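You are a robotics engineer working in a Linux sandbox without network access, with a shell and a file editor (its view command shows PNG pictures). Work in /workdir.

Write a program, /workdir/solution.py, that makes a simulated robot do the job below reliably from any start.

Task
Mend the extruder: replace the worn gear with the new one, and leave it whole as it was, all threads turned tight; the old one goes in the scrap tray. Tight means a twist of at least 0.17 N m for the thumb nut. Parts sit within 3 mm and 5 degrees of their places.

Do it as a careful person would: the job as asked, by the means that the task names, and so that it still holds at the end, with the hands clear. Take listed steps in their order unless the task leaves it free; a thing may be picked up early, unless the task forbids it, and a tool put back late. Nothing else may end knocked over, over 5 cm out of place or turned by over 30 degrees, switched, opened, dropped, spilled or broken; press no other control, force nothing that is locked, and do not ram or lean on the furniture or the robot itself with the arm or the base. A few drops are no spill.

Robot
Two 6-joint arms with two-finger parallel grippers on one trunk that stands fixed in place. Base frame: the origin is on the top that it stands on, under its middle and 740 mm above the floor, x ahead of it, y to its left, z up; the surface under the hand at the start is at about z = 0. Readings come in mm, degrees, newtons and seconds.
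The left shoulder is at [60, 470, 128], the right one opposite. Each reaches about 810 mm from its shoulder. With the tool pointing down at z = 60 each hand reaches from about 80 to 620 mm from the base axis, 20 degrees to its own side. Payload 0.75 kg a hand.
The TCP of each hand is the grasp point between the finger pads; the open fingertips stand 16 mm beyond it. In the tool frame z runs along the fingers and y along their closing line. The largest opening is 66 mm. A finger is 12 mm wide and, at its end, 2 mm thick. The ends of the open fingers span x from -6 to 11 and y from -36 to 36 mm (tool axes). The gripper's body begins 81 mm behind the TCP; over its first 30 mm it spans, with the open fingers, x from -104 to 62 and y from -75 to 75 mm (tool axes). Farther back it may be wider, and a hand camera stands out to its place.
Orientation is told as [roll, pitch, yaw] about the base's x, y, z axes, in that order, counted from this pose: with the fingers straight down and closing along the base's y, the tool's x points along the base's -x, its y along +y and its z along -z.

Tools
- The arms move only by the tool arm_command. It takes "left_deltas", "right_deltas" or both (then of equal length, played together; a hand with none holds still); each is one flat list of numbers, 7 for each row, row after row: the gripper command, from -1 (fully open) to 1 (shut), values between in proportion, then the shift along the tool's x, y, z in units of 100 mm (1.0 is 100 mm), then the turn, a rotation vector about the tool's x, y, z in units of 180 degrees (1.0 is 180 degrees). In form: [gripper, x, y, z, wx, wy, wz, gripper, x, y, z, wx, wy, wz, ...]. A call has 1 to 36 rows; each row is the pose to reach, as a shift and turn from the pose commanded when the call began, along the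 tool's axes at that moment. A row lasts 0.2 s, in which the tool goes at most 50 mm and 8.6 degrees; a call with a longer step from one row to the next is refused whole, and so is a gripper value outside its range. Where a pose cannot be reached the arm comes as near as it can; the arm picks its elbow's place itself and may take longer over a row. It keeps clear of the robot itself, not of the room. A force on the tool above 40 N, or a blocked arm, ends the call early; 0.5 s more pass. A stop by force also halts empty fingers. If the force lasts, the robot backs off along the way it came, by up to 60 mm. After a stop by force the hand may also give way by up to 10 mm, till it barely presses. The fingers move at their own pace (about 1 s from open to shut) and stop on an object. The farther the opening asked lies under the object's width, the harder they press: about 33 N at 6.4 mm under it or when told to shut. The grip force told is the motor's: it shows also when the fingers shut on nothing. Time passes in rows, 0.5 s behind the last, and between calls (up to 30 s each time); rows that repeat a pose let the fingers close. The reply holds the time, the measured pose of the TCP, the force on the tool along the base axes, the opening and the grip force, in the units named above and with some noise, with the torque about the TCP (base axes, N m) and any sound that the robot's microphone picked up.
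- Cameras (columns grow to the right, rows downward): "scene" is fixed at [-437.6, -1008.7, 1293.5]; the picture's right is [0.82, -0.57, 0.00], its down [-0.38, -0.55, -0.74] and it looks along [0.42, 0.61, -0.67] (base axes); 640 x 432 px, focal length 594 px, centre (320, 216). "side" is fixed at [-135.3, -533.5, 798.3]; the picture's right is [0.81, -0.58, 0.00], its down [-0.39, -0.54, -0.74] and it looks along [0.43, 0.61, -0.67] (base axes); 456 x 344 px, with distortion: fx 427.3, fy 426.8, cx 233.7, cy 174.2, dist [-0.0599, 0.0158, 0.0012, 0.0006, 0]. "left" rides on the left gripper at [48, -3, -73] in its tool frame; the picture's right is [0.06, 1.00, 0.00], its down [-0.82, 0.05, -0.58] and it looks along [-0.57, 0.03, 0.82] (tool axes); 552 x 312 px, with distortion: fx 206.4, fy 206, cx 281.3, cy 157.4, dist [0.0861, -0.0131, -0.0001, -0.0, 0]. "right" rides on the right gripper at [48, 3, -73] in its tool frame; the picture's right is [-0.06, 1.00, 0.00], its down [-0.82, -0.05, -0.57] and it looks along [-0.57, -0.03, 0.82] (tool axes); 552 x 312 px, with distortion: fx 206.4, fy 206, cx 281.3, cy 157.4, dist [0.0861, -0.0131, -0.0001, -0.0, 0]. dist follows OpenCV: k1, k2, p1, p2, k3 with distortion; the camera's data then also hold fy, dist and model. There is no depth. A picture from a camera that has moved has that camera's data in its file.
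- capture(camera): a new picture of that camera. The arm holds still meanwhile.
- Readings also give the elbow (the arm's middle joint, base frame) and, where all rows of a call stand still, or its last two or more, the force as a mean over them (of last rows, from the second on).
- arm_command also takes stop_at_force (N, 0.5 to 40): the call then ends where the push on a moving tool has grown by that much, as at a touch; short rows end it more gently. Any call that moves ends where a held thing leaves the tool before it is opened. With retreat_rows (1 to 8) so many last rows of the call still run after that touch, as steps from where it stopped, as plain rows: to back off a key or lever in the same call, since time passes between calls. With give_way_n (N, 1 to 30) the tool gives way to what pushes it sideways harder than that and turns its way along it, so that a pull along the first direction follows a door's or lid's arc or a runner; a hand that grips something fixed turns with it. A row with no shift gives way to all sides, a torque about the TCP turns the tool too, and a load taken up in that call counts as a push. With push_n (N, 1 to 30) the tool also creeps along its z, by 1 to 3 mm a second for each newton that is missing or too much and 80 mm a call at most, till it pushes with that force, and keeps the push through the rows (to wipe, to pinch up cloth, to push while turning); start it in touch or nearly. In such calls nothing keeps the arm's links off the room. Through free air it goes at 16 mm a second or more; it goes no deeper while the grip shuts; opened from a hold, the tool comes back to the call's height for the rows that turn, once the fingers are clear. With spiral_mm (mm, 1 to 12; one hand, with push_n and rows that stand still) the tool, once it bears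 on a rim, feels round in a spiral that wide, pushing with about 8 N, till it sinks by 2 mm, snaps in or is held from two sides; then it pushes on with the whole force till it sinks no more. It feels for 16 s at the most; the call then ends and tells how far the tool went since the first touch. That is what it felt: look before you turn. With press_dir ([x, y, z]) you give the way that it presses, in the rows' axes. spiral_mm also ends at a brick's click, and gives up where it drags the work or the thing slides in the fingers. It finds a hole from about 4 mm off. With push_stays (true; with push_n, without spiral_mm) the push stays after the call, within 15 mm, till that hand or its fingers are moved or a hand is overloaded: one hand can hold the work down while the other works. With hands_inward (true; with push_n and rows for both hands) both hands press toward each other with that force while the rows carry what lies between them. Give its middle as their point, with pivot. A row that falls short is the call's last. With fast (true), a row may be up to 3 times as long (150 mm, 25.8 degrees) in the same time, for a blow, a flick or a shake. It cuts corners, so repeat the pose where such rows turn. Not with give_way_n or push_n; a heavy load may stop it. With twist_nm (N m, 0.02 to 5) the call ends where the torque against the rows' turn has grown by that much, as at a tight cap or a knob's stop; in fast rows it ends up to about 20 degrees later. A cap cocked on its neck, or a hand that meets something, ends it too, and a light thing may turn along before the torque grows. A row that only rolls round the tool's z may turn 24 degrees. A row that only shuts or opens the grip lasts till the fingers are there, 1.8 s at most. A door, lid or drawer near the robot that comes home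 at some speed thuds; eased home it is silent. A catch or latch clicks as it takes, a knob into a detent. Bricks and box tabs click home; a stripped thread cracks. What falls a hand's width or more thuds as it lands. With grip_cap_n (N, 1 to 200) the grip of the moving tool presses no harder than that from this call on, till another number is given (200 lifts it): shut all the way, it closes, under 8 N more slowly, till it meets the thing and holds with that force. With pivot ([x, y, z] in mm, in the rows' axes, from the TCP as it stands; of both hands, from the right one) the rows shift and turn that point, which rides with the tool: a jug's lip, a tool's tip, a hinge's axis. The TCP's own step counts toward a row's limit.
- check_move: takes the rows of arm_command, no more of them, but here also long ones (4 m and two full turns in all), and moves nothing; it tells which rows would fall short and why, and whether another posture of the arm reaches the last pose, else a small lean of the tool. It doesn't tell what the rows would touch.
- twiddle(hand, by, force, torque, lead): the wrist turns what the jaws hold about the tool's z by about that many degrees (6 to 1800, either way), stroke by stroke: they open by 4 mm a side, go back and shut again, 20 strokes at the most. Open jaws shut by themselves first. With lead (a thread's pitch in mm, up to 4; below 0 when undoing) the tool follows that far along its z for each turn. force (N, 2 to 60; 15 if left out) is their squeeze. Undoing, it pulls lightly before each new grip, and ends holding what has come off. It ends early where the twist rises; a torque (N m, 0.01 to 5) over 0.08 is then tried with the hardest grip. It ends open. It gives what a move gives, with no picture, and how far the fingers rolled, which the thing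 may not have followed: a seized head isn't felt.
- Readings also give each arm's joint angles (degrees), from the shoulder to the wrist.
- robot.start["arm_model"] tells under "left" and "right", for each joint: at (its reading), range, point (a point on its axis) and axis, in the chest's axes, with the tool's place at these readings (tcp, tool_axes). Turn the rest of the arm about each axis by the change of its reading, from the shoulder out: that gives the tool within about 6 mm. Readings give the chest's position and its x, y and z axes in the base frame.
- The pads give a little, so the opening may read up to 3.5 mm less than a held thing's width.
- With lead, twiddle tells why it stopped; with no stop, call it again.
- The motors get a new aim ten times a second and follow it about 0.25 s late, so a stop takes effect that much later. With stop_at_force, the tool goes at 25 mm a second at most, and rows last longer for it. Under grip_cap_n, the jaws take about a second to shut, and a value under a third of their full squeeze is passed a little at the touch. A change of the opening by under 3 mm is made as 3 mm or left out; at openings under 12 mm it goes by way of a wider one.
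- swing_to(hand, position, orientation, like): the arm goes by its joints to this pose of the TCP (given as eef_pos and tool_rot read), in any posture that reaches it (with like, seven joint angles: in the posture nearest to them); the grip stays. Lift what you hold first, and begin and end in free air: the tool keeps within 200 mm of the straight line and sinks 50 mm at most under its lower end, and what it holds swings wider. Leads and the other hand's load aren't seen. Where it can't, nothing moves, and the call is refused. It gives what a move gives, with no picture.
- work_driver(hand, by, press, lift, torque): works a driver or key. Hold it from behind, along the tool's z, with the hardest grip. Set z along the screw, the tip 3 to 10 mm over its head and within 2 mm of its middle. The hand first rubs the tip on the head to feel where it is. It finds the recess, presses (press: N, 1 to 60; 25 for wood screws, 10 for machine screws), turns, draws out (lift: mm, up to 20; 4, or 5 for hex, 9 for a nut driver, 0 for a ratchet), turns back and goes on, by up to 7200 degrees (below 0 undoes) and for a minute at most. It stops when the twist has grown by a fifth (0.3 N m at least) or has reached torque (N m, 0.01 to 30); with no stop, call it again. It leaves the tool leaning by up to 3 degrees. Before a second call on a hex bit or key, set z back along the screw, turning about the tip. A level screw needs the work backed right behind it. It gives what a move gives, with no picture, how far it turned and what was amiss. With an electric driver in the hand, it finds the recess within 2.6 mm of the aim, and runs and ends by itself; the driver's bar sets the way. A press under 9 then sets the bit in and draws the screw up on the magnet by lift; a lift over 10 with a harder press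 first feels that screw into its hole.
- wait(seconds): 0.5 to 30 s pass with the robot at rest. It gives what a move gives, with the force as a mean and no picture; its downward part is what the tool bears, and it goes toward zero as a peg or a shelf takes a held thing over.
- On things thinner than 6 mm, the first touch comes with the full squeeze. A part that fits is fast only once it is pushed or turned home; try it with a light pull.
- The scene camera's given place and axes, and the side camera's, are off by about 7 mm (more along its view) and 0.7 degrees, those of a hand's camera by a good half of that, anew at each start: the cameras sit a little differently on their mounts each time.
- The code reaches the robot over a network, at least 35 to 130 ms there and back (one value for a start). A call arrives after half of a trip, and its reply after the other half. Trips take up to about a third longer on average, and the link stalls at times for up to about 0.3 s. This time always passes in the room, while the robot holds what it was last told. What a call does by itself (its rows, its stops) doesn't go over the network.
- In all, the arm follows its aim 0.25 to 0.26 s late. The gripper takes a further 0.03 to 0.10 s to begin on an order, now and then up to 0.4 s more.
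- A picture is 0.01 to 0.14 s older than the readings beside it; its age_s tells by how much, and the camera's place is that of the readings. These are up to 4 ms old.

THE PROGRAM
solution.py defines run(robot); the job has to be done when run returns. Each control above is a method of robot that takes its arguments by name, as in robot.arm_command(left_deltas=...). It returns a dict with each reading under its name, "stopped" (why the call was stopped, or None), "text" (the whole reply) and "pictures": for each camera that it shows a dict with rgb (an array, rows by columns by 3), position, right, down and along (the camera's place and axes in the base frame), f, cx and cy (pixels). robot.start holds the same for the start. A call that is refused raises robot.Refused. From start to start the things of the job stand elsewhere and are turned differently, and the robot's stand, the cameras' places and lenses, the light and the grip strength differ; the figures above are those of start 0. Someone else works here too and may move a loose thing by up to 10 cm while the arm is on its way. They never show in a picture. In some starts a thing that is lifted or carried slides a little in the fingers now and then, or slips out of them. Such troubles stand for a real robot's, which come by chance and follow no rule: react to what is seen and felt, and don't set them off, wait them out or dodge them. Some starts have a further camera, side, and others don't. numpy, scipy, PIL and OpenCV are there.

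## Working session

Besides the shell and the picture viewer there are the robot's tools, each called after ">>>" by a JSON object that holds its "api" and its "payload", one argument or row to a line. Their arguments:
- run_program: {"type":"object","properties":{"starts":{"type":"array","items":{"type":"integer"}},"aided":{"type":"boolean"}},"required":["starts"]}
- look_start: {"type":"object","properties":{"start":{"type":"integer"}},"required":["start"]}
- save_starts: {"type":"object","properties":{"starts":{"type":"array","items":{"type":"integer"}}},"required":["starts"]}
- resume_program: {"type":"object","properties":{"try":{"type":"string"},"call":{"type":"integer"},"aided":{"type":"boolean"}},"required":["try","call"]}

Start 0 reads:
time: 0.0
left_eef_pos: [277.4, 220.3, 297.2]
left_tool_rot: [0.6, 0.4, -0.1]
left_wrist_force: [0.4, 0.3, -0.2]
left_moment: [0.0, -0.01, 0.0]
left_width: 65.9
left_grip_force: 0.1
left_joint angles: [49.0, -3.6, 0.0, 80.9, -0.1, 103.4, 48.9]
left_elbow: [87.2, 438.9, 431.0]
right_eef_pos: [288.9, -14.1, 233.9]
right_tool_rot: [-0.9, 0.4, 0.2]
right_wrist_force: [-0.5, -0.3, -0.2]
right_moment: [-0.01, 0.02, -0.01]
right_width: 65.9
right_grip_force: 0.1
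right_joint angles: [63.3, 38.6, 0.0, 30.2, 0.0, 112.2, 63.1]
right_elbow: [164.9, -261.1, 325.0]
chest position: [-0.1, 0.1, 128.0]
chest axes: [[1.0, 0.0, 0.0], [0.0, 1.0, 0.0], [0.0, 0.0, 1.0]]
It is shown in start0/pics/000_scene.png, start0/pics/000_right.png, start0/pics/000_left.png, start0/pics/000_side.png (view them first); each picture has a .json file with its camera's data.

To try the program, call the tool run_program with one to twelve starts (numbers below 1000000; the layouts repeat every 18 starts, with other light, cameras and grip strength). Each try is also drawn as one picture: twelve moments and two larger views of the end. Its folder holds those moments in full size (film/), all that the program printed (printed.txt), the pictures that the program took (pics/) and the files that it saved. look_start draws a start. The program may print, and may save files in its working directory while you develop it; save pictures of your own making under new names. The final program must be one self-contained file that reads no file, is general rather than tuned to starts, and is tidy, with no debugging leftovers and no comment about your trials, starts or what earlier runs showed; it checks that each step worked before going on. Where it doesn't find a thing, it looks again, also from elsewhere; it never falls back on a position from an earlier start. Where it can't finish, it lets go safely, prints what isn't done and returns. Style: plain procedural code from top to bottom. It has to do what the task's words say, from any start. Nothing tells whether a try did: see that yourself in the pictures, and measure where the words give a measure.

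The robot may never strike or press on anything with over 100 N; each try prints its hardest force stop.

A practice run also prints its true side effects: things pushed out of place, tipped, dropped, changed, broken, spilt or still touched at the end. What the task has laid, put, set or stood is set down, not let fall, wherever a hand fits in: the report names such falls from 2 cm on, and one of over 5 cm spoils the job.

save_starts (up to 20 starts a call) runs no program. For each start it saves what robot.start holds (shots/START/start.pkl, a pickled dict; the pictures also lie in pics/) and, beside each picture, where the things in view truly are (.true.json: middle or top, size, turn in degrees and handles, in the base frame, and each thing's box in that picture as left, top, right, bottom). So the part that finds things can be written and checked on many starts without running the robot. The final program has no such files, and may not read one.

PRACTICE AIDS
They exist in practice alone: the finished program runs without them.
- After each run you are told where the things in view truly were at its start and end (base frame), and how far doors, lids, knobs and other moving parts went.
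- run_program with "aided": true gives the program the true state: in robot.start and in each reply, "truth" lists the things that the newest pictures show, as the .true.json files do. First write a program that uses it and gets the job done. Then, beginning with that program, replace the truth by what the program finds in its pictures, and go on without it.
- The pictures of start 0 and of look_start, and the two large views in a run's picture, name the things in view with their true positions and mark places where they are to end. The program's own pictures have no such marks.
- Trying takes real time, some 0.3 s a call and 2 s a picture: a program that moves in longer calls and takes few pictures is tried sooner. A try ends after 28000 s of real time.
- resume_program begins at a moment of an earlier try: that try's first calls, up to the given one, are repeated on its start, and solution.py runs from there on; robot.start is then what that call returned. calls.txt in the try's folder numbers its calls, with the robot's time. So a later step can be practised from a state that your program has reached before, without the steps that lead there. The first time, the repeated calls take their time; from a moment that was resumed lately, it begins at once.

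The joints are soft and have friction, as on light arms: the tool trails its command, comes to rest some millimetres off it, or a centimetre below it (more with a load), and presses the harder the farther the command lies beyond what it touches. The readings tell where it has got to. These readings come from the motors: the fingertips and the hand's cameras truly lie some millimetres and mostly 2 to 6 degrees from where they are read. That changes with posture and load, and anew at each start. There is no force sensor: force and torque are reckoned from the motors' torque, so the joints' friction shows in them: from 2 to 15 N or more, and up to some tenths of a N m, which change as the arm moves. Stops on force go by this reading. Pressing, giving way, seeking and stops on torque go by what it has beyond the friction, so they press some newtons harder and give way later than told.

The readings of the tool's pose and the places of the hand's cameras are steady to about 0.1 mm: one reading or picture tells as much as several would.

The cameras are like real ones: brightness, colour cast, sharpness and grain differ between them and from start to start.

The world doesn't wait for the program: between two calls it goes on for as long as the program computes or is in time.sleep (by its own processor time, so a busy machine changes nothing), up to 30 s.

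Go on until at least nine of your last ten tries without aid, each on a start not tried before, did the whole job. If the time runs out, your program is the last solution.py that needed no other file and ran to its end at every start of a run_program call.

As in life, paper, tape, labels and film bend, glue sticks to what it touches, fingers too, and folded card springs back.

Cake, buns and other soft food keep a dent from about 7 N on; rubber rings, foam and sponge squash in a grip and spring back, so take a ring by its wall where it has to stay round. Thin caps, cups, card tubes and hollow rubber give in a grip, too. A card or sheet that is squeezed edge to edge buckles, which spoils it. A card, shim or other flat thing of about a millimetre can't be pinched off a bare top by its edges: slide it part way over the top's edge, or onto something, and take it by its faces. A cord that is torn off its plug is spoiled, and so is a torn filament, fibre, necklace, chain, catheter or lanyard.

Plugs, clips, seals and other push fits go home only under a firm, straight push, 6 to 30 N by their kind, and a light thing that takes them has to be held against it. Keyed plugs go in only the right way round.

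```bash
cd /workdir; ls -laR . | head -60; cat start0/pics/*.json; nproc; python3 -V
```

```text
.:
total 16
drwxr-xr-x  4 agent agent 4096 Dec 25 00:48 .
drwxr-xr-x 22 root  root  4096 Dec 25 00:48 ..
drwxr-xr-x  2 agent agent 4096 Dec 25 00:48 pics
drwxr-xr-x  3 agent agent 4096 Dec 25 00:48 start0

./pics:
total 8
drwxr-xr-x 2 agent agent 4096 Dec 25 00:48 .
drwxr-xr-x 4 agent agent 4096 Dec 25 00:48 ..

./start0:
total 12
drwxr-xr-x 3 agent agent 4096 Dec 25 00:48 .
drwxr-xr-x 4 agent agent 4096 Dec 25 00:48 ..
drwxr-xr-x 2 agent agent 4096 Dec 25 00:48 pics

./start0/pics:
total 1168
drwxr-xr-x 2 agent agent   4096 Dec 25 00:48 .
drwxr-xr-x 3 agent agent   4096 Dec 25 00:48 ..
-rw-r--r-- 1 agent agent    272 Jan  1  1970 000_left.json
-rw-r--r-- 1 agent agent 275417 Jan  1  1970 000_left.png
-rw-r--r-- 1 agent agent    274 Jan  1  1970 000_right.json
-rw-r--r-- 1 agent agent 207685 Jan  1  1970 000_right.png
-rw-r--r-- 1 agent agent    199 Jan  1  1970 000_scene.json
-rw-r--r-- 1 agent agent 430827 Jan  1  1970 000_scene.png
-rw-r--r-- 1 agent agent    273 Jan  1  1970 000_side.json
-rw-r--r-- 1 agent agent 246469 Jan  1  1970 000_side.png
{"position": [228.9, 216.8, 370.1], "right": [-0.0579, 0.9982, 0.0101], "down": [0.8201, 0.0418, 0.5706], "along": [0.5693, 0.0413, -0.8211], "f": 206.4, "cx": 281.3, "cy": 157.4, "fy": 206.0, "dist": [0.0861, -0.0131, -0.0001, -0.0, 0], "model": "radial", "age_s": 0.096}{"position": [242.4, -11.1, 307.7], "right": [0.0567, 0.9983, -0.0156], "down": [0.8206, -0.0377, 0.5702], "along": [0.5687, -0.0452, -0.8213], "f": 206.4, "cx": 281.3, "cy": 157.4, "fy": 206.0, "dist": [0.0861, -0.0131, -0.0001, -0.0, 0], "model": "radial", "age_s": 0.105}{"position": [-437.6, -1008.7, 1293.5], "right": [0.8214, -0.5703, 0.0], "down": [-0.3805,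 -0.5481, -0.7448], "along": [0.4248, 0.6118, -0.6672], "f": 593.5, "cx": 320.0, "cy": 216.0, "age_s": 0.118}{"position": [-135.3, -533.5, 798.3], "right": [0.814, -0.5809, 0.0], "down": [-0.3886, -0.5445, -0.7433], "along": [0.4318, 0.6051, -0.6689], "f": 427.3, "cx": 233.7, "cy": 174.2, "fy": 426.8, "dist": [-0.0599, 0.0158, 0.0012, 0.0006, 0], "model": "radial", "age_s": 0.11}2
Python 3.13.15
```

View /workdir/start0/pics/000_scene.png

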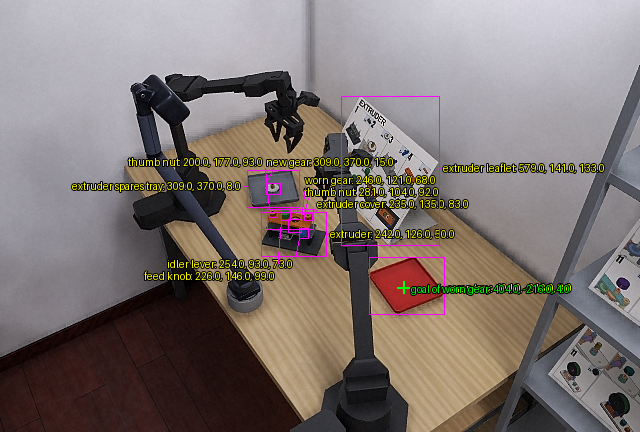

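View /workdir/start0/pics/000_right.png

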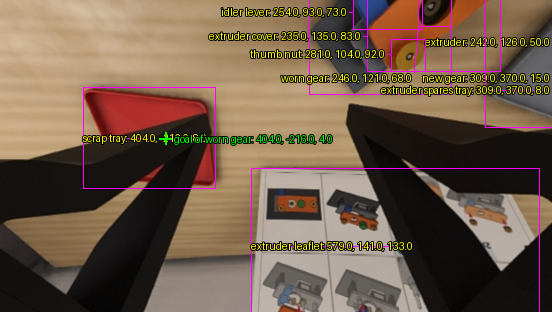

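View /workdir/start0/pics/000_left.png

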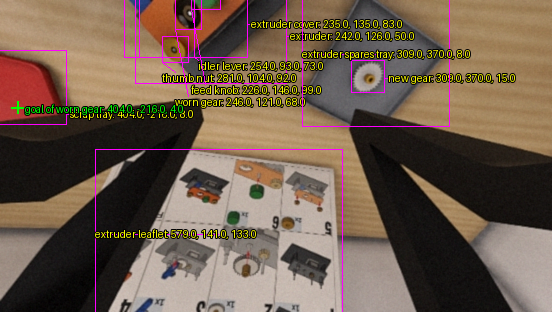

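View /workdir/start0/pics/000_side.png

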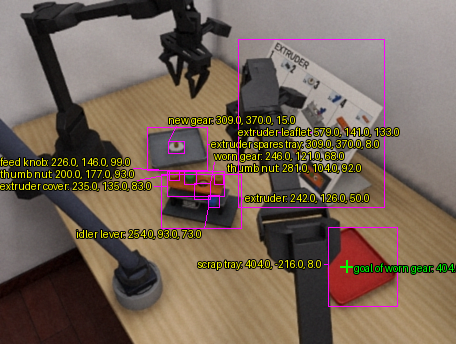

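>>> {"api": "save_starts", "payload": {
  "starts": [0,1,2,3,4,5,6,7,8,9,10,11,12,13,14,15,16,17]
}}

```text
shots/0: start.pkl, pics/000_scene.true.json, pics/000_right.true.json, pics/000_left.true.json, pics/000_side.true.json
shots/1: start.pkl, pics/000_scene.true.json, pics/000_right.true.json, pics/000_left.true.json, pics/000_side.true.json
shots/2: start.pkl, pics/000_scene.true.json, pics/000_right.true.json, pics/000_left.true.json, pics/000_side.true.json
shots/3: start.pkl, pics/000_scene.true.json, pics/000_right.true.json, pics/000_left.true.json, pics/000_side.true.json
shots/4: start.pkl, pics/000_scene.true.json, pics/000_right.true.json, pics/000_left.true.json, pics/000_side.true.json
shots/5: start.pkl, pics/000_scene.true.json, pics/000_right.true.json, pics/000_left.true.json, pics/000_side.true.json
shots/6: start.pkl, pics/000_scene.true.json, pics/000_right.true.json, pics/000_left.true.json, pics/000_side.true.json
shots/7: start.pkl, pics/000_scene.true.json, pics/000_right.true.json, pics/000_left.true.json, pics/000_side.true.json
shots/8: start.pkl, pics/000_scene.true.json, pics/000_right.true.json, pics/000_left.true.json, pics/000_side.true.json
shots/9: start.pkl, pics/000_scene.true.json, pics/000_right.true.json, pics/000_left.true.json, pics/000_side.true.json
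shots/10: start.pkl, pics/000_scene.true.json, pics/000_right.true.json, pics/000_left.true.json, pics/000_side.true.json
shots/11: start.pkl, pics/000_scene.true.json, pics/000_right.true.json, pics/000_left.true.json, pics/000_side.true.json
shots/12: start.pkl, pics/000_scene.true.json, pics/000_right.true.json, pics/000_left.true.json, pics/000_side.true.json
shots/13: start.pkl, pics/000_scene.true.json, pics/000_right.true.json, pics/000_left.true.json, pics/000_side.true.json
shots/14: start.pkl, pics/000_scene.true.json, pics/000_right.true.json, pics/000_left.true.json, pics/000_side.true.json
shots/15: start.pkl, pics/000_scene.true.json, pics/000_right.true.json, pics/000_left.true.json, pics/000_side.true.json
shots/16: start.pkl, pics/000_scene.true.json, pics/000_right.true.json, pics/000_left.true.json, pics/000_side.true.json
shots/17: start.pkl, pics/000_scene.true.json, pics/000_right.true.json, pics/000_left.true.json, pics/000_side.true.json
```

>>> {"api": "look_start", "payload": {
  "start": 1
}}

```text
time: 0.0
left_eef_pos: [279.5, 311.9, 333.8]
left_tool_rot: [0.3, 0.4, 0.0]
left_wrist_force: [-0.1, 0.3, 0.7]
left_moment: [0.03, 0.04, -0.01]
left_width: 65.9
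left_grip_force: 0.0
left_joint angles: [35.8, -13.2, 0.0, 83.7, 0.0, 110.0, 35.7]
left_elbow: [51.0, 476.1, 434.0]
right_eef_pos: [289.0, -4.5, 234.2]
right_tool_rot: [-0.7, 0.4, 0.3]
right_wrist_force: [0.9, 0.8, -0.1]
right_moment: [-0.02, -0.03, 0.0]
right_width: 65.9
right_grip_force: 0.0
right_joint angles: [63.8, 44.8, 0.0, 18.5, 0.1, 117.6, 63.5]
right_elbow: [172.0, -242.3, 299.1]
chest position: [0.2, -0.1, 128.0]
chest axes: [[1.0, 0.0004, 0.0], [-0.0004, 1.0, 0.0], [0.0, 0.0, 1.0]]
pictures: runs/002_start1/pics/000_scene.png, runs/002_start1/pics/000_right.png, runs/002_start1/pics/000_left.png, runs/002_start1/pics/000_side.png
```

```bash
cd /workdir; cat shots/0/pics/000_scene.true.json; echo; python3 -c "
import pickle
d=pickle.load(open('shots/0/start.pkl','rb'))
for k,v in d.items():
    if k=='pictures':
        for c,p in v.items(): print(c,{a:(b if a!='rgb' else b.shape) for a,b in p.items()})
    else: print(k,repr(v))
"; ls shots/0/pics; pip list 2>/dev/null
```

```text
{"time_s": 0.0, "things": [{"name": "extruder", "centre": [242.0, 126.0, 50.0], "size": [180.0, 104.0, 100.0], "yaw": -50.0, "tilt": 0, "foot_top_z": [0.0, 100.0], "box": [261, 212, 326, 256]}, {"name": "new gear", "centre": [309.0, 370.0, 15.0], "size": [47.0, 48.0, 22.0], "yaw": -112.0, "tilt": 0, "foot_top_z": [4.0, 26.0], "box": [266, 183, 280, 194]}, {"name": "idler lever", "centre": [254.0, 93.0, 73.0], "size": [35.0, 76.0, 12.0], "yaw": -50.0, "tilt": 0, "foot_top_z": [67.0, 79.0], "box": [299, 228, 308, 238]}, {"name": "extruder cover", "centre": [235.0, 135.0, 83.0], "size": [134.0, 52.0, 6.0], "yaw": -50.0, "tilt": 0, "foot_top_z": [80.0, 86.0], "box": [267, 209, 313, 229]}, {"name": "thumb nut", "centre": [200.0, 177.0, 93.0], "size": [24.0, 24.0, 13.0], "yaw": -50.0,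 "tilt": 0, "foot_top_z": [86.0, 99.0], "box": [269, 209, 277, 217]}, {"name": "thumb nut", "centre": [281.0, 104.0, 92.0], "size": [24.0, 24.0, 13.0], "yaw": -50.0, "tilt": 0, "foot_top_z": [86.0, 99.0], "box": [304, 213, 312, 220]}, {"name": "feed knob", "centre": [226.0, 146.0, 99.0], "size": [28.0, 28.0, 18.0], "yaw": -50.0, "tilt": 0, "foot_top_z": [90.0, 108.0], "box": [281, 209, 290, 220]}, {"name": "worn gear", "centre": [246.0, 121.0, 68.0], "size": [47.0, 48.0, 22.0], "yaw": -50.0, "tilt": 0, "foot_top_z": [58.0, 79.0], "box": [288, 219, 301, 232]}, {"name": "extruder tray", "top": [404.0, -216.0, 4.0], "size": [154.0, 154.0], "yaw": -99.0}, {"name": "scrap tray", "centre": [404.0, -216.0, 8.0], "size": [160.0, 160.0, 16.0], "yaw": -99.0, "tilt": 0, "foot_top_z": [0.0, 16.0], "box": [369, 257, 444, 314]}, {"name": "extruder spares tray", "centre": [309.0, 370.0, 8.0], "size": [160.0, 160.0, 16.0], "yaw": -112.0, "tilt": 0, "foot_top_z": [0.0, 16.0], "box": [247, 170, 299, 207]}, {"name": "extruder leaflet", "centre": [579.0, 141.0, 133.0], "size": [420.0, 193.0, 265.0], "yaw": -95.0, "tilt": 0, "foot_top_z": [0.0, 265.0], "box": [341, 96, 439, 245]}]}
stopped None
text 'time: 0.0\nleft_eef_pos: [277.4, 220.3, 297.2]\nleft_tool_rot: [0.6, 0.4, -0.1]\nleft_wrist_force: [0.4, 0.3, -0.2]\nleft_moment: [0.0, -0.01, 0.0]\nleft_width: 65.9\nleft_grip_force: 0.1\nleft_joint angles: [49.0, -3.6, 0.0, 80.9, -0.1, 103.4, 48.9]\nleft_elbow: [87.2, 438.9, 431.0]\nright_eef_pos: [288.9, -14.1, 233.9]\nright_tool_rot: [-0.9, 0.4, 0.2]\nright_wrist_force: [-0.5, -0.3, -0.2]\nright_moment: [-0.01, 0.02, -0.01]\nright_width: 65.9\nright_grip_force: 0.1\nright_joint angles: [63.3, 38.6, 0.0, 30.2, 0.0, 112.2, 63.1]\nright_elbow: [164.9, -261.1, 325.0]\nchest position: [-0.1, 0.1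, 128.0]\nchest axes: [[1.0, 0.0, 0.0], [0.0, 1.0, 0.0], [0.0, 0.0, 1.0]]'
time 0.0
left_eef_pos [277.4, 220.3, 297.2]
left_tool_rot [0.6, 0.4, -0.1]
left_wrist_force [0.4, 0.3, -0.2]
left_moment [0.0, -0.01, 0.0]
left_width 65.9
left_grip_force 0.1
left_joint angles [49.0, -3.6, 0.0, 80.9, -0.1, 103.4, 48.9]
left_elbow [87.2, 438.9, 431.0]
right_eef_pos [288.9, -14.1, 233.9]
right_tool_rot [-0.9, 0.4, 0.2]
right_wrist_force [-0.5, -0.3, -0.2]
right_moment [-0.01, 0.02, -0.01]
right_width 65.9
right_grip_force 0.1
right_joint angles [63.3, 38.6, 0.0, 30.2, 0.0, 112.2, 63.1]
right_elbow [164.9, -261.1, 325.0]
chest position [-0.1, 0.1, 128.0]
chest axes [[1.0, 0.0, 0.0], [0.0, 1.0, 0.0], [0.0, 0.0, 1.0]]
scene {'position': array([ -437.6, -1008.7,  1293.5]), 'right': array([ 0.8214, -0.5703,  0.    ]), 'down': array([-0.3805, -0.5481, -0.7448]), 'along': array([ 0.4248,  0.6118, -0.6672]), 'f': 593.5, 'cx': 320.0, 'cy': 216.0, 'age_s': 0.118, 'rgb': (432, 640, 3)}
right {'position': array([242.4, -11.1, 307.7]), 'right': array([ 0.0567,  0.9983, -0.0156]), 'down': array([ 0.8206, -0.0377,  0.5702]), 'along': array([ 0.5687, -0.0452, -0.8213]), 'f': 206.4, 'cx': 281.3, 'cy': 157.4, 'fy': 206.0, 'dist': array([ 0.0861, -0.0131, -0.0001, -0.    ,  0.    ]), 'model': 'radial', 'age_s': 0.105, 'rgb': (312, 552, 3)}
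left {'position': array([228.9, 216.8, 370.1]), 'right': array([-0.0579,  0.9982,  0.0101]), 'down': array([0.8201, 0.0418, 0.5706]), 'along': array([ 0.5693,  0.0413, -0.8211]), 'f': 206.4, 'cx': 281.3, 'cy': 157.4, 'fy': 206.0, 'dist': array([ 0.0861, -0.0131, -0.0001, -0.    ,  0.    ]), 'model': 'radial', 'age_s': 0.096, 'rgb': (312, 552, 3)}
side {'position': array([-135.3, -533.5,  798.3]), 'right': array([ 0.814 , -0.5809,  0.    ]), 'down': array([-0.3886, -0.5445, -0.7433]), 'along': array([ 0.4318,  0.6051, -0.6689]), 'f': 427.3, 'cx': 233.7, 'cy': 174.2, 'fy': 426.8, 'dist': array([-0.0599,  0.0158,  0.0012,  0.0006,  0.    ]), 'model': 'radial', 'age_s': 0.11, 'rgb': (344, 456, 3)}
arm_model {'left': {'at': [49.01, -3.56, 0.0, 80.88, -0.06, 103.4, 48.86], 'range': [[-175.0, 175.0], [-104.0, 70.0], [0.0, 0.0], [2.0, 178.0], [-175.0, 175.0], [-105.0, 126.0], [-175.0, 175.0]], 'point': [[60.0, 470.0, -48.0], [60.0, 470.0, 0.0], [60.0, 470.0, 0.0], [86.8, 439.2, 303.2], [214.8, 291.9, 347.1], [278.8, 218.3, 369.0], [278.0, 219.3, 264.3]], 'axis': [[0.0, 0.0, -1.0], [0.7548, 0.656, 0.0], [0.0, 0.0, 0.0], [0.7548, 0.656, 0.0], [-0.64, 0.7364, -0.2195], [0.7547, 0.6561, 0.001], [0.0076, -0.0102, 0.9999]], 'slides': [False, False, False, False, False, False, False], 'tcp': [277.3, 220.3, 169.3], 'tool_axes': [[-1.0, 0.0015, 0.0068], [0.0015, 0.9999, 0.0102], [-0.0068, 0.0102, -0.9999]]}, 'right': {'at': [63.34, 38.65, 0.0, 30.16, 0.04, 112.17, 63.13], 'range': [[-175.0, 175.0], [-104.0, 70.0], [0.0, 0.0], [2.0, 178.0], [-175.0, 175.0], [-105.0, 126.0], [-175.0, 175.0]], 'point': [[60.0, -470.0, -48.0], [60.0, -470.0, 0.0], [60.0, -470.0, 0.0], [164.9, -261.0, 197.1], [248.6, -94.3, 269.4], [290.4, -11.0, 305.6], [289.5, -12.6, 200.9]], 'axis': [[0.0, 0.0, 1.0], [-0.8937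, 0.4486, 0.0], [0.0, 0.0, 0.0], [-0.8937, 0.4486, 0.0], [0.4183, 0.8333, 0.3615], [-0.8938, 0.4484, 0.0007], [-0.0083, -0.015, -0.9999]], 'slides': [False, False, False, False, False, False, False], 'tcp': [288.8, -14.0, 105.9], 'tool_axes': [[-1.0, -0.0032, 0.0075], [-0.0033, 0.9999, -0.0149], [-0.0075, -0.015, -0.9999]]}}
000_left.json
000_left.png
000_left.true.json
000_right.json
000_right.png
000_right.true.json
000_scene.json
000_scene.png
000_scene.true.json
000_side.json
000_side.png
000_side.true.json
```

View /workdir/runs/002_start1/pics/000_scene.png

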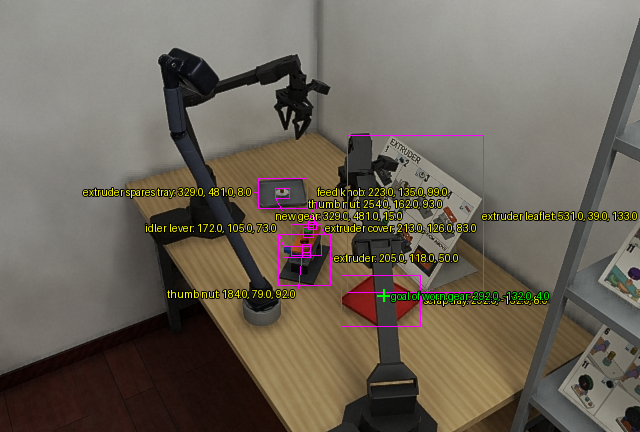

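```bash
cd /workdir; cat > lay.py <<'E'
import json,pickle,numpy as np
for s in range(18):
    t=json.load(open(f'shots/{s}/pics/000_scene.true.json'))['things']
    d=pickle.load(open(f'shots/{s}/start.pkl','rb'))
    ex=[x for x in t if x['name']=='extruder'][0]
    a=np.radians(ex['yaw']);R=np.array([[np.cos(a),-np.sin(a)],[np.sin(a),np.cos(a)]])
    print('==',s,list(d['pictures']), d['left_eef_pos'],d['right_eef_pos'])
    for x in t:
        if 'centre' not in x: continue
        c=np.array(x['centre'])
        loc=R.T@(c[:2]-np.array(ex['centre'][:2]))
        print('  ',x['name'].ljust(22),x['centre'],x['size'],x['yaw'],np.round(loc,0) if np.hypot(*loc)<100 else '')
E
python3 lay.py | head -150
python3 - <<'E'
import pickle,cv2,numpy as np
ims=[pickle.load(open(f'/workdir/shots/{s}/start.pkl','rb'))['pictures']['scene']['rgb'] for s in range(18)]
for k in range(2):
    g=np.vstack([np.hstack(ims[k*9+i*3:k*9+i*3+3]) for i in range(3)])
    cv2.imwrite(f'/workdir/pics/m{k}.png',g[...,::-1])
E
```

```text
== 0 ['scene', 'right', 'left', 'side'] [277.4, 220.3, 297.2] [288.9, -14.1, 233.9]
   extruder               [242.0, 126.0, 50.0] [180.0, 104.0, 100.0] -50.0 [0. 0.]
   new gear               [309.0, 370.0, 15.0] [47.0, 48.0, 22.0] -112.0 
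   idler lever            [254.0, 93.0, 73.0] [35.0, 76.0, 12.0] -50.0 [ 33. -12.]
   extruder cover         [235.0, 135.0, 83.0] [134.0, 52.0, 6.0] -50.0 [-11.   0.]
   thumb nut              [200.0, 177.0, 93.0] [24.0, 24.0, 13.0] -50.0 [-66.   1.]
   thumb nut              [281.0, 104.0, 92.0] [24.0, 24.0, 13.0] -50.0 [42. 16.]
   feed knob              [226.0, 146.0, 99.0] [28.0, 28.0, 18.0] -50.0 [-26.   1.]
   worn gear              [246.0, 121.0, 68.0] [47.0, 48.0, 22.0] -50.0 [ 6. -0.]
   scrap tray             [404.0, -216.0, 8.0] [160.0, 160.0, 16.0] -99.0 
   extruder spares tray   [309.0, 370.0, 8.0] [160.0, 160.0, 16.0] -112.0 
   extruder leaflet       [579.0, 141.0, 133.0] [420.0, 193.0, 265.0] -95.0 
== 1 ['scene', 'right', 'left', 'side'] [279.5, 311.9, 333.8] [289.0, -4.5, 234.2]
   extruder               [205.0, 118.0, 50.0] [180.0, 104.0, 100.0] -139.0 [0. 0.]
   new gear               [329.0, 481.0, 15.0] [47.0, 48.0, 22.0] -115.0 
   idler lever            [172.0, 105.0, 73.0] [35.0, 76.0, 12.0] -139.0 [ 33. -12.]
   extruder cover         [213.0, 126.0, 83.0] [134.0, 52.0, 6.0] -139.0 [-11.  -1.]
   thumb nut              [254.0, 162.0, 93.0] [24.0, 24.0, 13.0] -139.0 [-66.  -1.]
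   thumb nut              [184.0, 79.0, 92.0] [24.0, 24.0, 13.0] -139.0 [41. 16.]
   feed knob              [223.0, 135.0, 99.0] [28.0, 28.0, 18.0] -139.0 [-25.  -1.]
   worn gear              [199.0, 114.0, 68.0] [47.0, 48.0, 22.0] -139.0 [ 7. -1.]
   scrap tray             [292.0, -132.0, 8.0] [160.0, 160.0, 16.0] -75.0 
   extruder leaflet       [531.0, 39.0, 133.0] [420.0, 193.0, 265.0] -93.0 
   extruder spares tray   [329.0, 481.0, 8.0] [160.0, 160.0, 16.0] -115.0 
== 2 ['scene', 'right', 'left', 'side'] [309.6, 169.2, 235.8] [349.6, -51.3, 233.9]
   extruder               [359.0, 84.0, 50.0] [180.0, 104.0, 100.0] -85.0 [0. 0.]
   new gear               [266.0, 398.0, 15.0] [47.0, 48.0, 22.0] -112.0 
   idler lever            [351.0, 50.0, 73.0] [35.0, 76.0, 12.0] -85.0 [ 33. -11.]
   extruder cover         [358.0, 95.0, 83.0] [134.0, 52.0, 6.0] -85.0 [-11.  -0.]
   thumb nut              [353.0, 150.0, 93.0] [24.0, 24.0, 13.0] -85.0 [-66.  -0.]
   thumb nut              [379.0, 44.0, 92.0] [24.0, 24.0, 13.0] -85.0 [42. 16.]
   feed knob              [357.0, 109.0, 99.0] [28.0, 28.0, 18.0] -85.0 [-25.   0.]
   worn gear              [360.0, 77.0, 68.0] [47.0, 48.0, 22.0] -85.0 [7. 0.]
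   scrap tray             [271.0, -186.0, 8.0] [160.0, 160.0, 16.0] -55.0 
   extruder leaflet       [610.0, 79.0, 133.0] [420.0, 193.0, 265.0] -87.0 
   extruder spares tray   [266.0, 398.0, 8.0] [160.0, 160.0, 16.0] -112.0 
== 3 ['scene', 'right', 'left', 'side'] [358.2, 301.6, 235.9] [287.7, -25.3, 233.9]
   extruder               [220.0, 105.0, 50.0] [180.0, 104.0, 100.0] -51.0 [0. 0.]
   new gear               [390.0, 348.0, 15.0] [47.0, 48.0, 22.0] -91.0 
   idler lever            [232.0, 72.0, 73.0] [35.0, 76.0, 12.0] -51.0 [ 33. -11.]
   extruder cover         [213.0, 114.0, 83.0] [134.0, 52.0, 6.0] -51.0 [-11.   0.]
   thumb nut              [178.0, 156.0, 93.0] [24.0, 24.0, 13.0] -51.0 [-66.  -1.]
   thumb nut              [259.0, 83.0, 92.0] [24.0, 24.0, 13.0] -51.0 [42. 16.]
   feed knob              [204.0, 125.0, 99.0] [28.0, 28.0, 18.0] -51.0 [-26.   0.]
   worn gear              [225.0, 100.0, 68.0] [47.0, 48.0, 22.0] -51.0 [7. 1.]
   extruder spares tray   [390.0, 348.0, 8.0] [160.0, 160.0, 16.0] -91.0 
   extruder leaflet       [510.0, -35.0, 133.0] [420.0, 193.0, 265.0] -91.0 
   scrap tray             [249.0, -209.0, 8.0] [160.0, 160.0, 16.0] -64.0 
== 4 ['scene', 'right', 'left', 'side'] [305.8, 177.5, 275.6] [334.2, -113.0, 255.9]
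   extruder               [310.0, 65.0, 50.0] [180.0, 104.0, 100.0] -103.0 [0. 0.]
   new gear               [292.0, 386.0, 15.0] [47.0, 48.0, 22.0] -89.0 
   idler lever            [291.0, 35.0, 73.0] [35.0, 76.0, 12.0] -103.0 [ 34. -12.]
   extruder cover         [313.0, 75.0, 83.0] [134.0, 52.0, 6.0] -103.0 [-10.   1.]
   thumb nut              [325.0, 129.0, 93.0] [24.0, 24.0, 13.0] -103.0 [-66.   0.]
   thumb nut              [317.0, 20.0, 92.0] [24.0, 24.0, 13.0] -103.0 [42. 17.]
   feed knob              [316.0, 89.0, 99.0] [28.0, 28.0, 18.0] -103.0 [-25.   0.]
   worn gear              [309.0, 58.0, 68.0] [47.0, 48.0, 22.0] -103.0 [7. 1.]
   scrap tray             [434.0, -207.0, 8.0] [160.0, 160.0, 16.0] -65.0 
   extruder spares tray   [292.0, 386.0, 8.0] [160.0, 160.0, 16.0] -89.0 
   extruder leaflet       [605.0, 193.0, 133.0] [420.0, 193.0, 265.0] -91.0 
== 5 ['scene', 'right', 'left', 'side'] [322.9, 142.2, 260.1] [326.9, -132.6, 235.5]
   extruder               [263.0, 50.0, 50.0] [180.0, 104.0, 100.0] -132.0 [0. 0.]
   new gear               [278.0, 418.0, 15.0] [47.0, 48.0, 22.0] -90.0 
   idler lever            [231.0, 33.0, 73.0] [35.0, 76.0, 12.0] -132.0 [ 34. -12.]
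   extruder cover         [270.0, 58.0, 83.0] [134.0, 52.0, 6.0] -132.0 [-11.  -0.]
   thumb nut              [307.0, 99.0, 93.0] [24.0, 24.0, 13.0] -132.0 [-66.  -0.]
   thumb nut              [246.0, 8.0, 92.0] [24.0, 24.0, 13.0] -132.0 [43. 15.]
   feed knob              [279.0, 68.0, 99.0] [28.0, 28.0, 18.0] -132.0 [-24.  -0.]
   worn gear              [258.0, 45.0, 68.0] [47.0, 48.0, 22.0] -132.0 [ 7. -0.]
   scrap tray             [283.0, -227.0, 8.0] [160.0, 160.0, 16.0] -75.0 
   extruder leaflet       [526.0, 47.0, 133.0] [420.0, 193.0, 265.0] -87.0 
   extruder spares tray   [278.0, 418.0, 8.0] [160.0, 160.0, 16.0] -90.0 
== 6 ['scene', 'right', 'left', 'side'] [336.9, 247.4, 258.3] [286.0, -41.6, 263.0]
   extruder               [305.0, 138.0, 50.0] [180.0, 104.0, 100.0] -51.0 [0. 0.]
   new gear               [293.0, 402.0, 15.0] [47.0, 48.0, 22.0] -88.0 
   idler lever            [316.0, 104.0, 73.0] [35.0, 76.0, 12.0] -51.0 [ 33. -13.]
   extruder cover         [298.0, 146.0, 83.0] [134.0, 52.0, 6.0] -51.0 [-11.  -0.]
   thumb nut              [264.0, 189.0, 93.0] [24.0, 24.0, 13.0] -51.0 [-65.   0.]
   thumb nut              [344.0, 115.0, 92.0] [24.0, 24.0, 13.0] -51.0 [42. 16.]
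   feed knob              [289.0, 157.0, 99.0] [28.0, 28.0, 18.0] -51.0 [-25.  -0.]
   worn gear              [309.0, 132.0, 68.0] [47.0, 48.0, 22.0] -51.0 [ 7. -1.]
   extruder leaflet       [565.0, 147.0, 133.0] [420.0, 193.0, 265.0] -94.0 
   scrap tray             [303.0, -190.0, 8.0] [160.0, 160.0, 16.0] -115.0 
   extruder spares tray   [293.0, 402.0, 8.0] [160.0, 160.0, 16.0] -88.0 
== 7 ['scene', 'right', 'left', 'side'] [356.0, 284.3, 281.0] [288.6, -16.4, 233.7]
   extruder               [269.0, 99.0, 50.0] [180.0, 104.0, 100.0] -94.0 [0. 0.]
   new gear               [369.0, 438.0, 15.0] [47.0, 48.0, 22.0] -120.0 
   idler lever            [255.0, 67.0, 73.0] [35.0, 76.0, 12.0] -94.0 [ 33. -12.]
   extruder cover         [270.0, 110.0, 83.0] [134.0, 52.0, 6.0] -94.0 [-11.   0.]
   thumb nut              [274.0, 165.0, 93.0] [24.0, 24.0, 13.0] -94.0 [-66.   0.]
   thumb nut              [282.0, 56.0, 92.0] [24.0, 24.0, 13.0] -94.0 [42. 16.]
   feed knob              [271.0, 124.0, 99.0] [28.0, 28.0, 18.0] -94.0 [-25.   0.]
   worn gear              [269.0, 92.0, 68.0] [47.0, 48.0, 22.0] -94.0 [7. 0.]
   extruder leaflet       [463.0, 48.0, 133.0] [420.0, 193.0, 265.0] -86.0 
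   scrap tray             [162.0, -165.0, 8.0] [160.0, 160.0, 16.0] -71.0 
   extruder spares tray   [369.0, 438.0, 8.0] [160.0, 160.0, 16.0] -120.0 
== 8 ['scene', 'right', 'left', 'side'] [314.1, 276.3, 306.6] [346.1, -68.1, 234.0]
   extruder               [350.0, 105.0, 50.0] [180.0, 104.0, 100.0] -124.0 [0. 0.]
   new gear               [361.0, 426.0, 15.0] [47.0, 48.0, 22.0] -63.0 
   idler lever            [321.0, 84.0, 73.0] [35.0, 76.0, 12.0] -124.0 [ 34. -12.]
   extruder cover         [356.0, 115.0, 83.0] [134.0, 52.0, 6.0] -124.0 [-12.  -1.]
   thumb nut              [386.0, 160.0, 93.0] [24.0, 24.0, 13.0] -124.0 [-66.  -1.]
   thumb nut              [340.0, 62.0, 92.0] [24.0, 24.0, 13.0] -124.0 [41. 16.]
   feed knob              [364.0, 126.0, 99.0] [28.0, 28.0, 18.0] -124.0 [-25.  -0.]
   worn gear              [346.0, 100.0, 68.0] [47.0, 48.0, 22.0] -124.0 [ 6. -1.]
   scrap tray             [319.0, -136.0, 8.0] [160.0, 160.0, 16.0] -118.0 
   extruder leaflet       [599.0, 121.0, 133.0] [420.0, 193.0, 265.0] -93.0 
   extruder spares tray   [361.0, 426.0, 8.0] [160.0, 160.0, 16.0] -63.0 
== 9 ['scene', 'right', 'left', 'side'] [286.3, 305.5, 347.2] [288.3, -16.3, 233.7]
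   extruder               [248.0, 138.0, 50.0] [180.0, 104.0, 100.0] -85.0 [0. 0.]
   new gear               [317.0, 374.0, 15.0] [47.0, 48.0, 22.0] -80.0 
   idler lever            [239.0, 104.0, 73.0] [35.0, 76.0, 12.0] -85.0 [ 33. -12.]
   extruder cover         [248.0, 149.0, 83.0] [134.0, 52.0, 6.0] -85.0 [-11.   1.]
   thumb nut              [243.0, 204.0, 93.0] [24.0, 24.0, 13.0] -85.0 [-66.   1.]
   thumb nut              [268.0, 98.0, 92.0] [24.0, 24.0, 13.0] -85.0 [42. 16.]
   feed knob              [246.0, 163.0, 99.0] [28.0, 28.0, 18.0] -85.0 [-25.   0.]
   worn gear              [249.0, 132.0, 68.0] [47.0, 48.0, 22.0] -85.0 [6. 0.]
   scrap tray             [262.0, -211.0, 8.0] [160.0, 160.0, 16.0] -106.0 
   extruder spares tray   [317.0, 374.0, 8.0] [160.0, 160.0, 16.0] -80.0 
   extruder leaflet       [588.0, 142.0, 133.0] [420.0, 193.0, 265.0] -98.0 
== 10 ['scene', 'right', 'left', 'side'] [268.2, 403.6, 346.2] [395.5, -469.0, 203.7]
   extruder               [221.0, 178.0, 50.0] [180.0, 104.0, 100.0] -105.0 [0. 0.]
   new gear               [277.0, 433.0, 15.0] [47.0, 48.0, 22.0] -69.0 
   idler lever            [201.0, 149.0, 73.0] [35.0, 76.0, 12.0] -105.0 [ 33. -12.]
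   extruder cover         [223.0, 189.0, 83.0] [134.0, 52.0, 6.0] -105.0 [-11.  -1.]
   thumb nut              [237.0, 242.0, 93.0] [24.0, 24.0, 13.0] -105.0 [-66.  -1.]
   thumb nut              [225.0, 133.0, 92.0] [24.0, 24.0, 13.0] -105.0 [42. 16.]
   feed knob              [227.0, 202.0, 99.0] [28.0, 28.0, 18.0] -105.0 [-25.  -0.]
   worn gear              [219.0, 171.0, 68.0] [47.0, 48.0, 22.0] -105.0 [ 7. -0.]
   extruder spares tray   [277.0, 433.0, 8.0] [160.0, 160.0, 16.0] -69.0 
   spool stand leaflet    [525.0, -815.0, 173.0] [420.0, 193.0, 265.0] -90.0 
   scrap tray             [406.0, -155.0, 8.0] [160.0, 160.0, 16.0] -91.0 
   extruder leaflet       [513.0, 223.0, 133.0] [420.0, 193.0, 265.0] -86.0 
== 11 ['scene', 'right', 'left', 'side'] [335.3, 109.2, 267.9] [319.1, -152.0, 235.6]
   extruder               [241.0, 30.0, 50.0] [180.0, 104.0, 100.0] -70.0 [0. 0.]
   new gear               [266.0, 314.0, 15.0] [47.0, 48.0, 22.0] -71.0 
   idler lever            [242.0, -5.0, 73.0] [35.0, 76.0, 12.0] -70.0 [ 33. -11.]
   extruder cover         [238.0, 41.0, 83.0] [134.0, 52.0, 6.0] -70.0 [-11.   1.]
   thumb nut              [219.0, 92.0, 93.0] [24.0, 24.0, 13.0] -70.0 [-66.   1.]
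   thumb nut              [271.0, -4.0, 92.0] [24.0, 24.0, 13.0] -70.0 [42. 17.]
   feed knob              [233.0, 54.0, 99.0] [28.0, 28.0, 18.0] -70.0 [-25.   1.]
   worn gear              [244.0, 24.0, 68.0] [47.0, 48.0, 22.0] -70.0 [7. 1.]
   scrap tray             [289.0, -240.0, 8.0] [160.0, 160.0, 16.0] -67.0 
   extruder leaflet       [605.0, 28.0, 133.0] [420.0, 193.0, 265.0] -87.0 
   extruder spares tray   [266.0, 314.0, 8.0] [160.0, 160.0, 16.0] -71.0 
== 12 ['scene', 'right', 'left', 'side'] [296.2, 192.4, 291.0] [337.7, -99.1, 234.4]
   extruder               [332.0, 81.0, 50.0] [180.0, 104.0, 100.0] -141.0 [0. 0.]
   new gear               [428.0, 339.0, 15.0] [47.0, 48.0, 22.0] -90.0 
   idler lever            [299.0, 70.0, 73.0] [35.0, 76.0, 12.0] -141.0 [ 33. -12.]
   extruder cover         [341.0, 88.0, 83.0] [134.0, 52.0, 6.0] -141.0 [-11.   0.]Exception ignored on flushing sys.stdout:
BrokenPipeError: [Errno 32] Broken pipe
```

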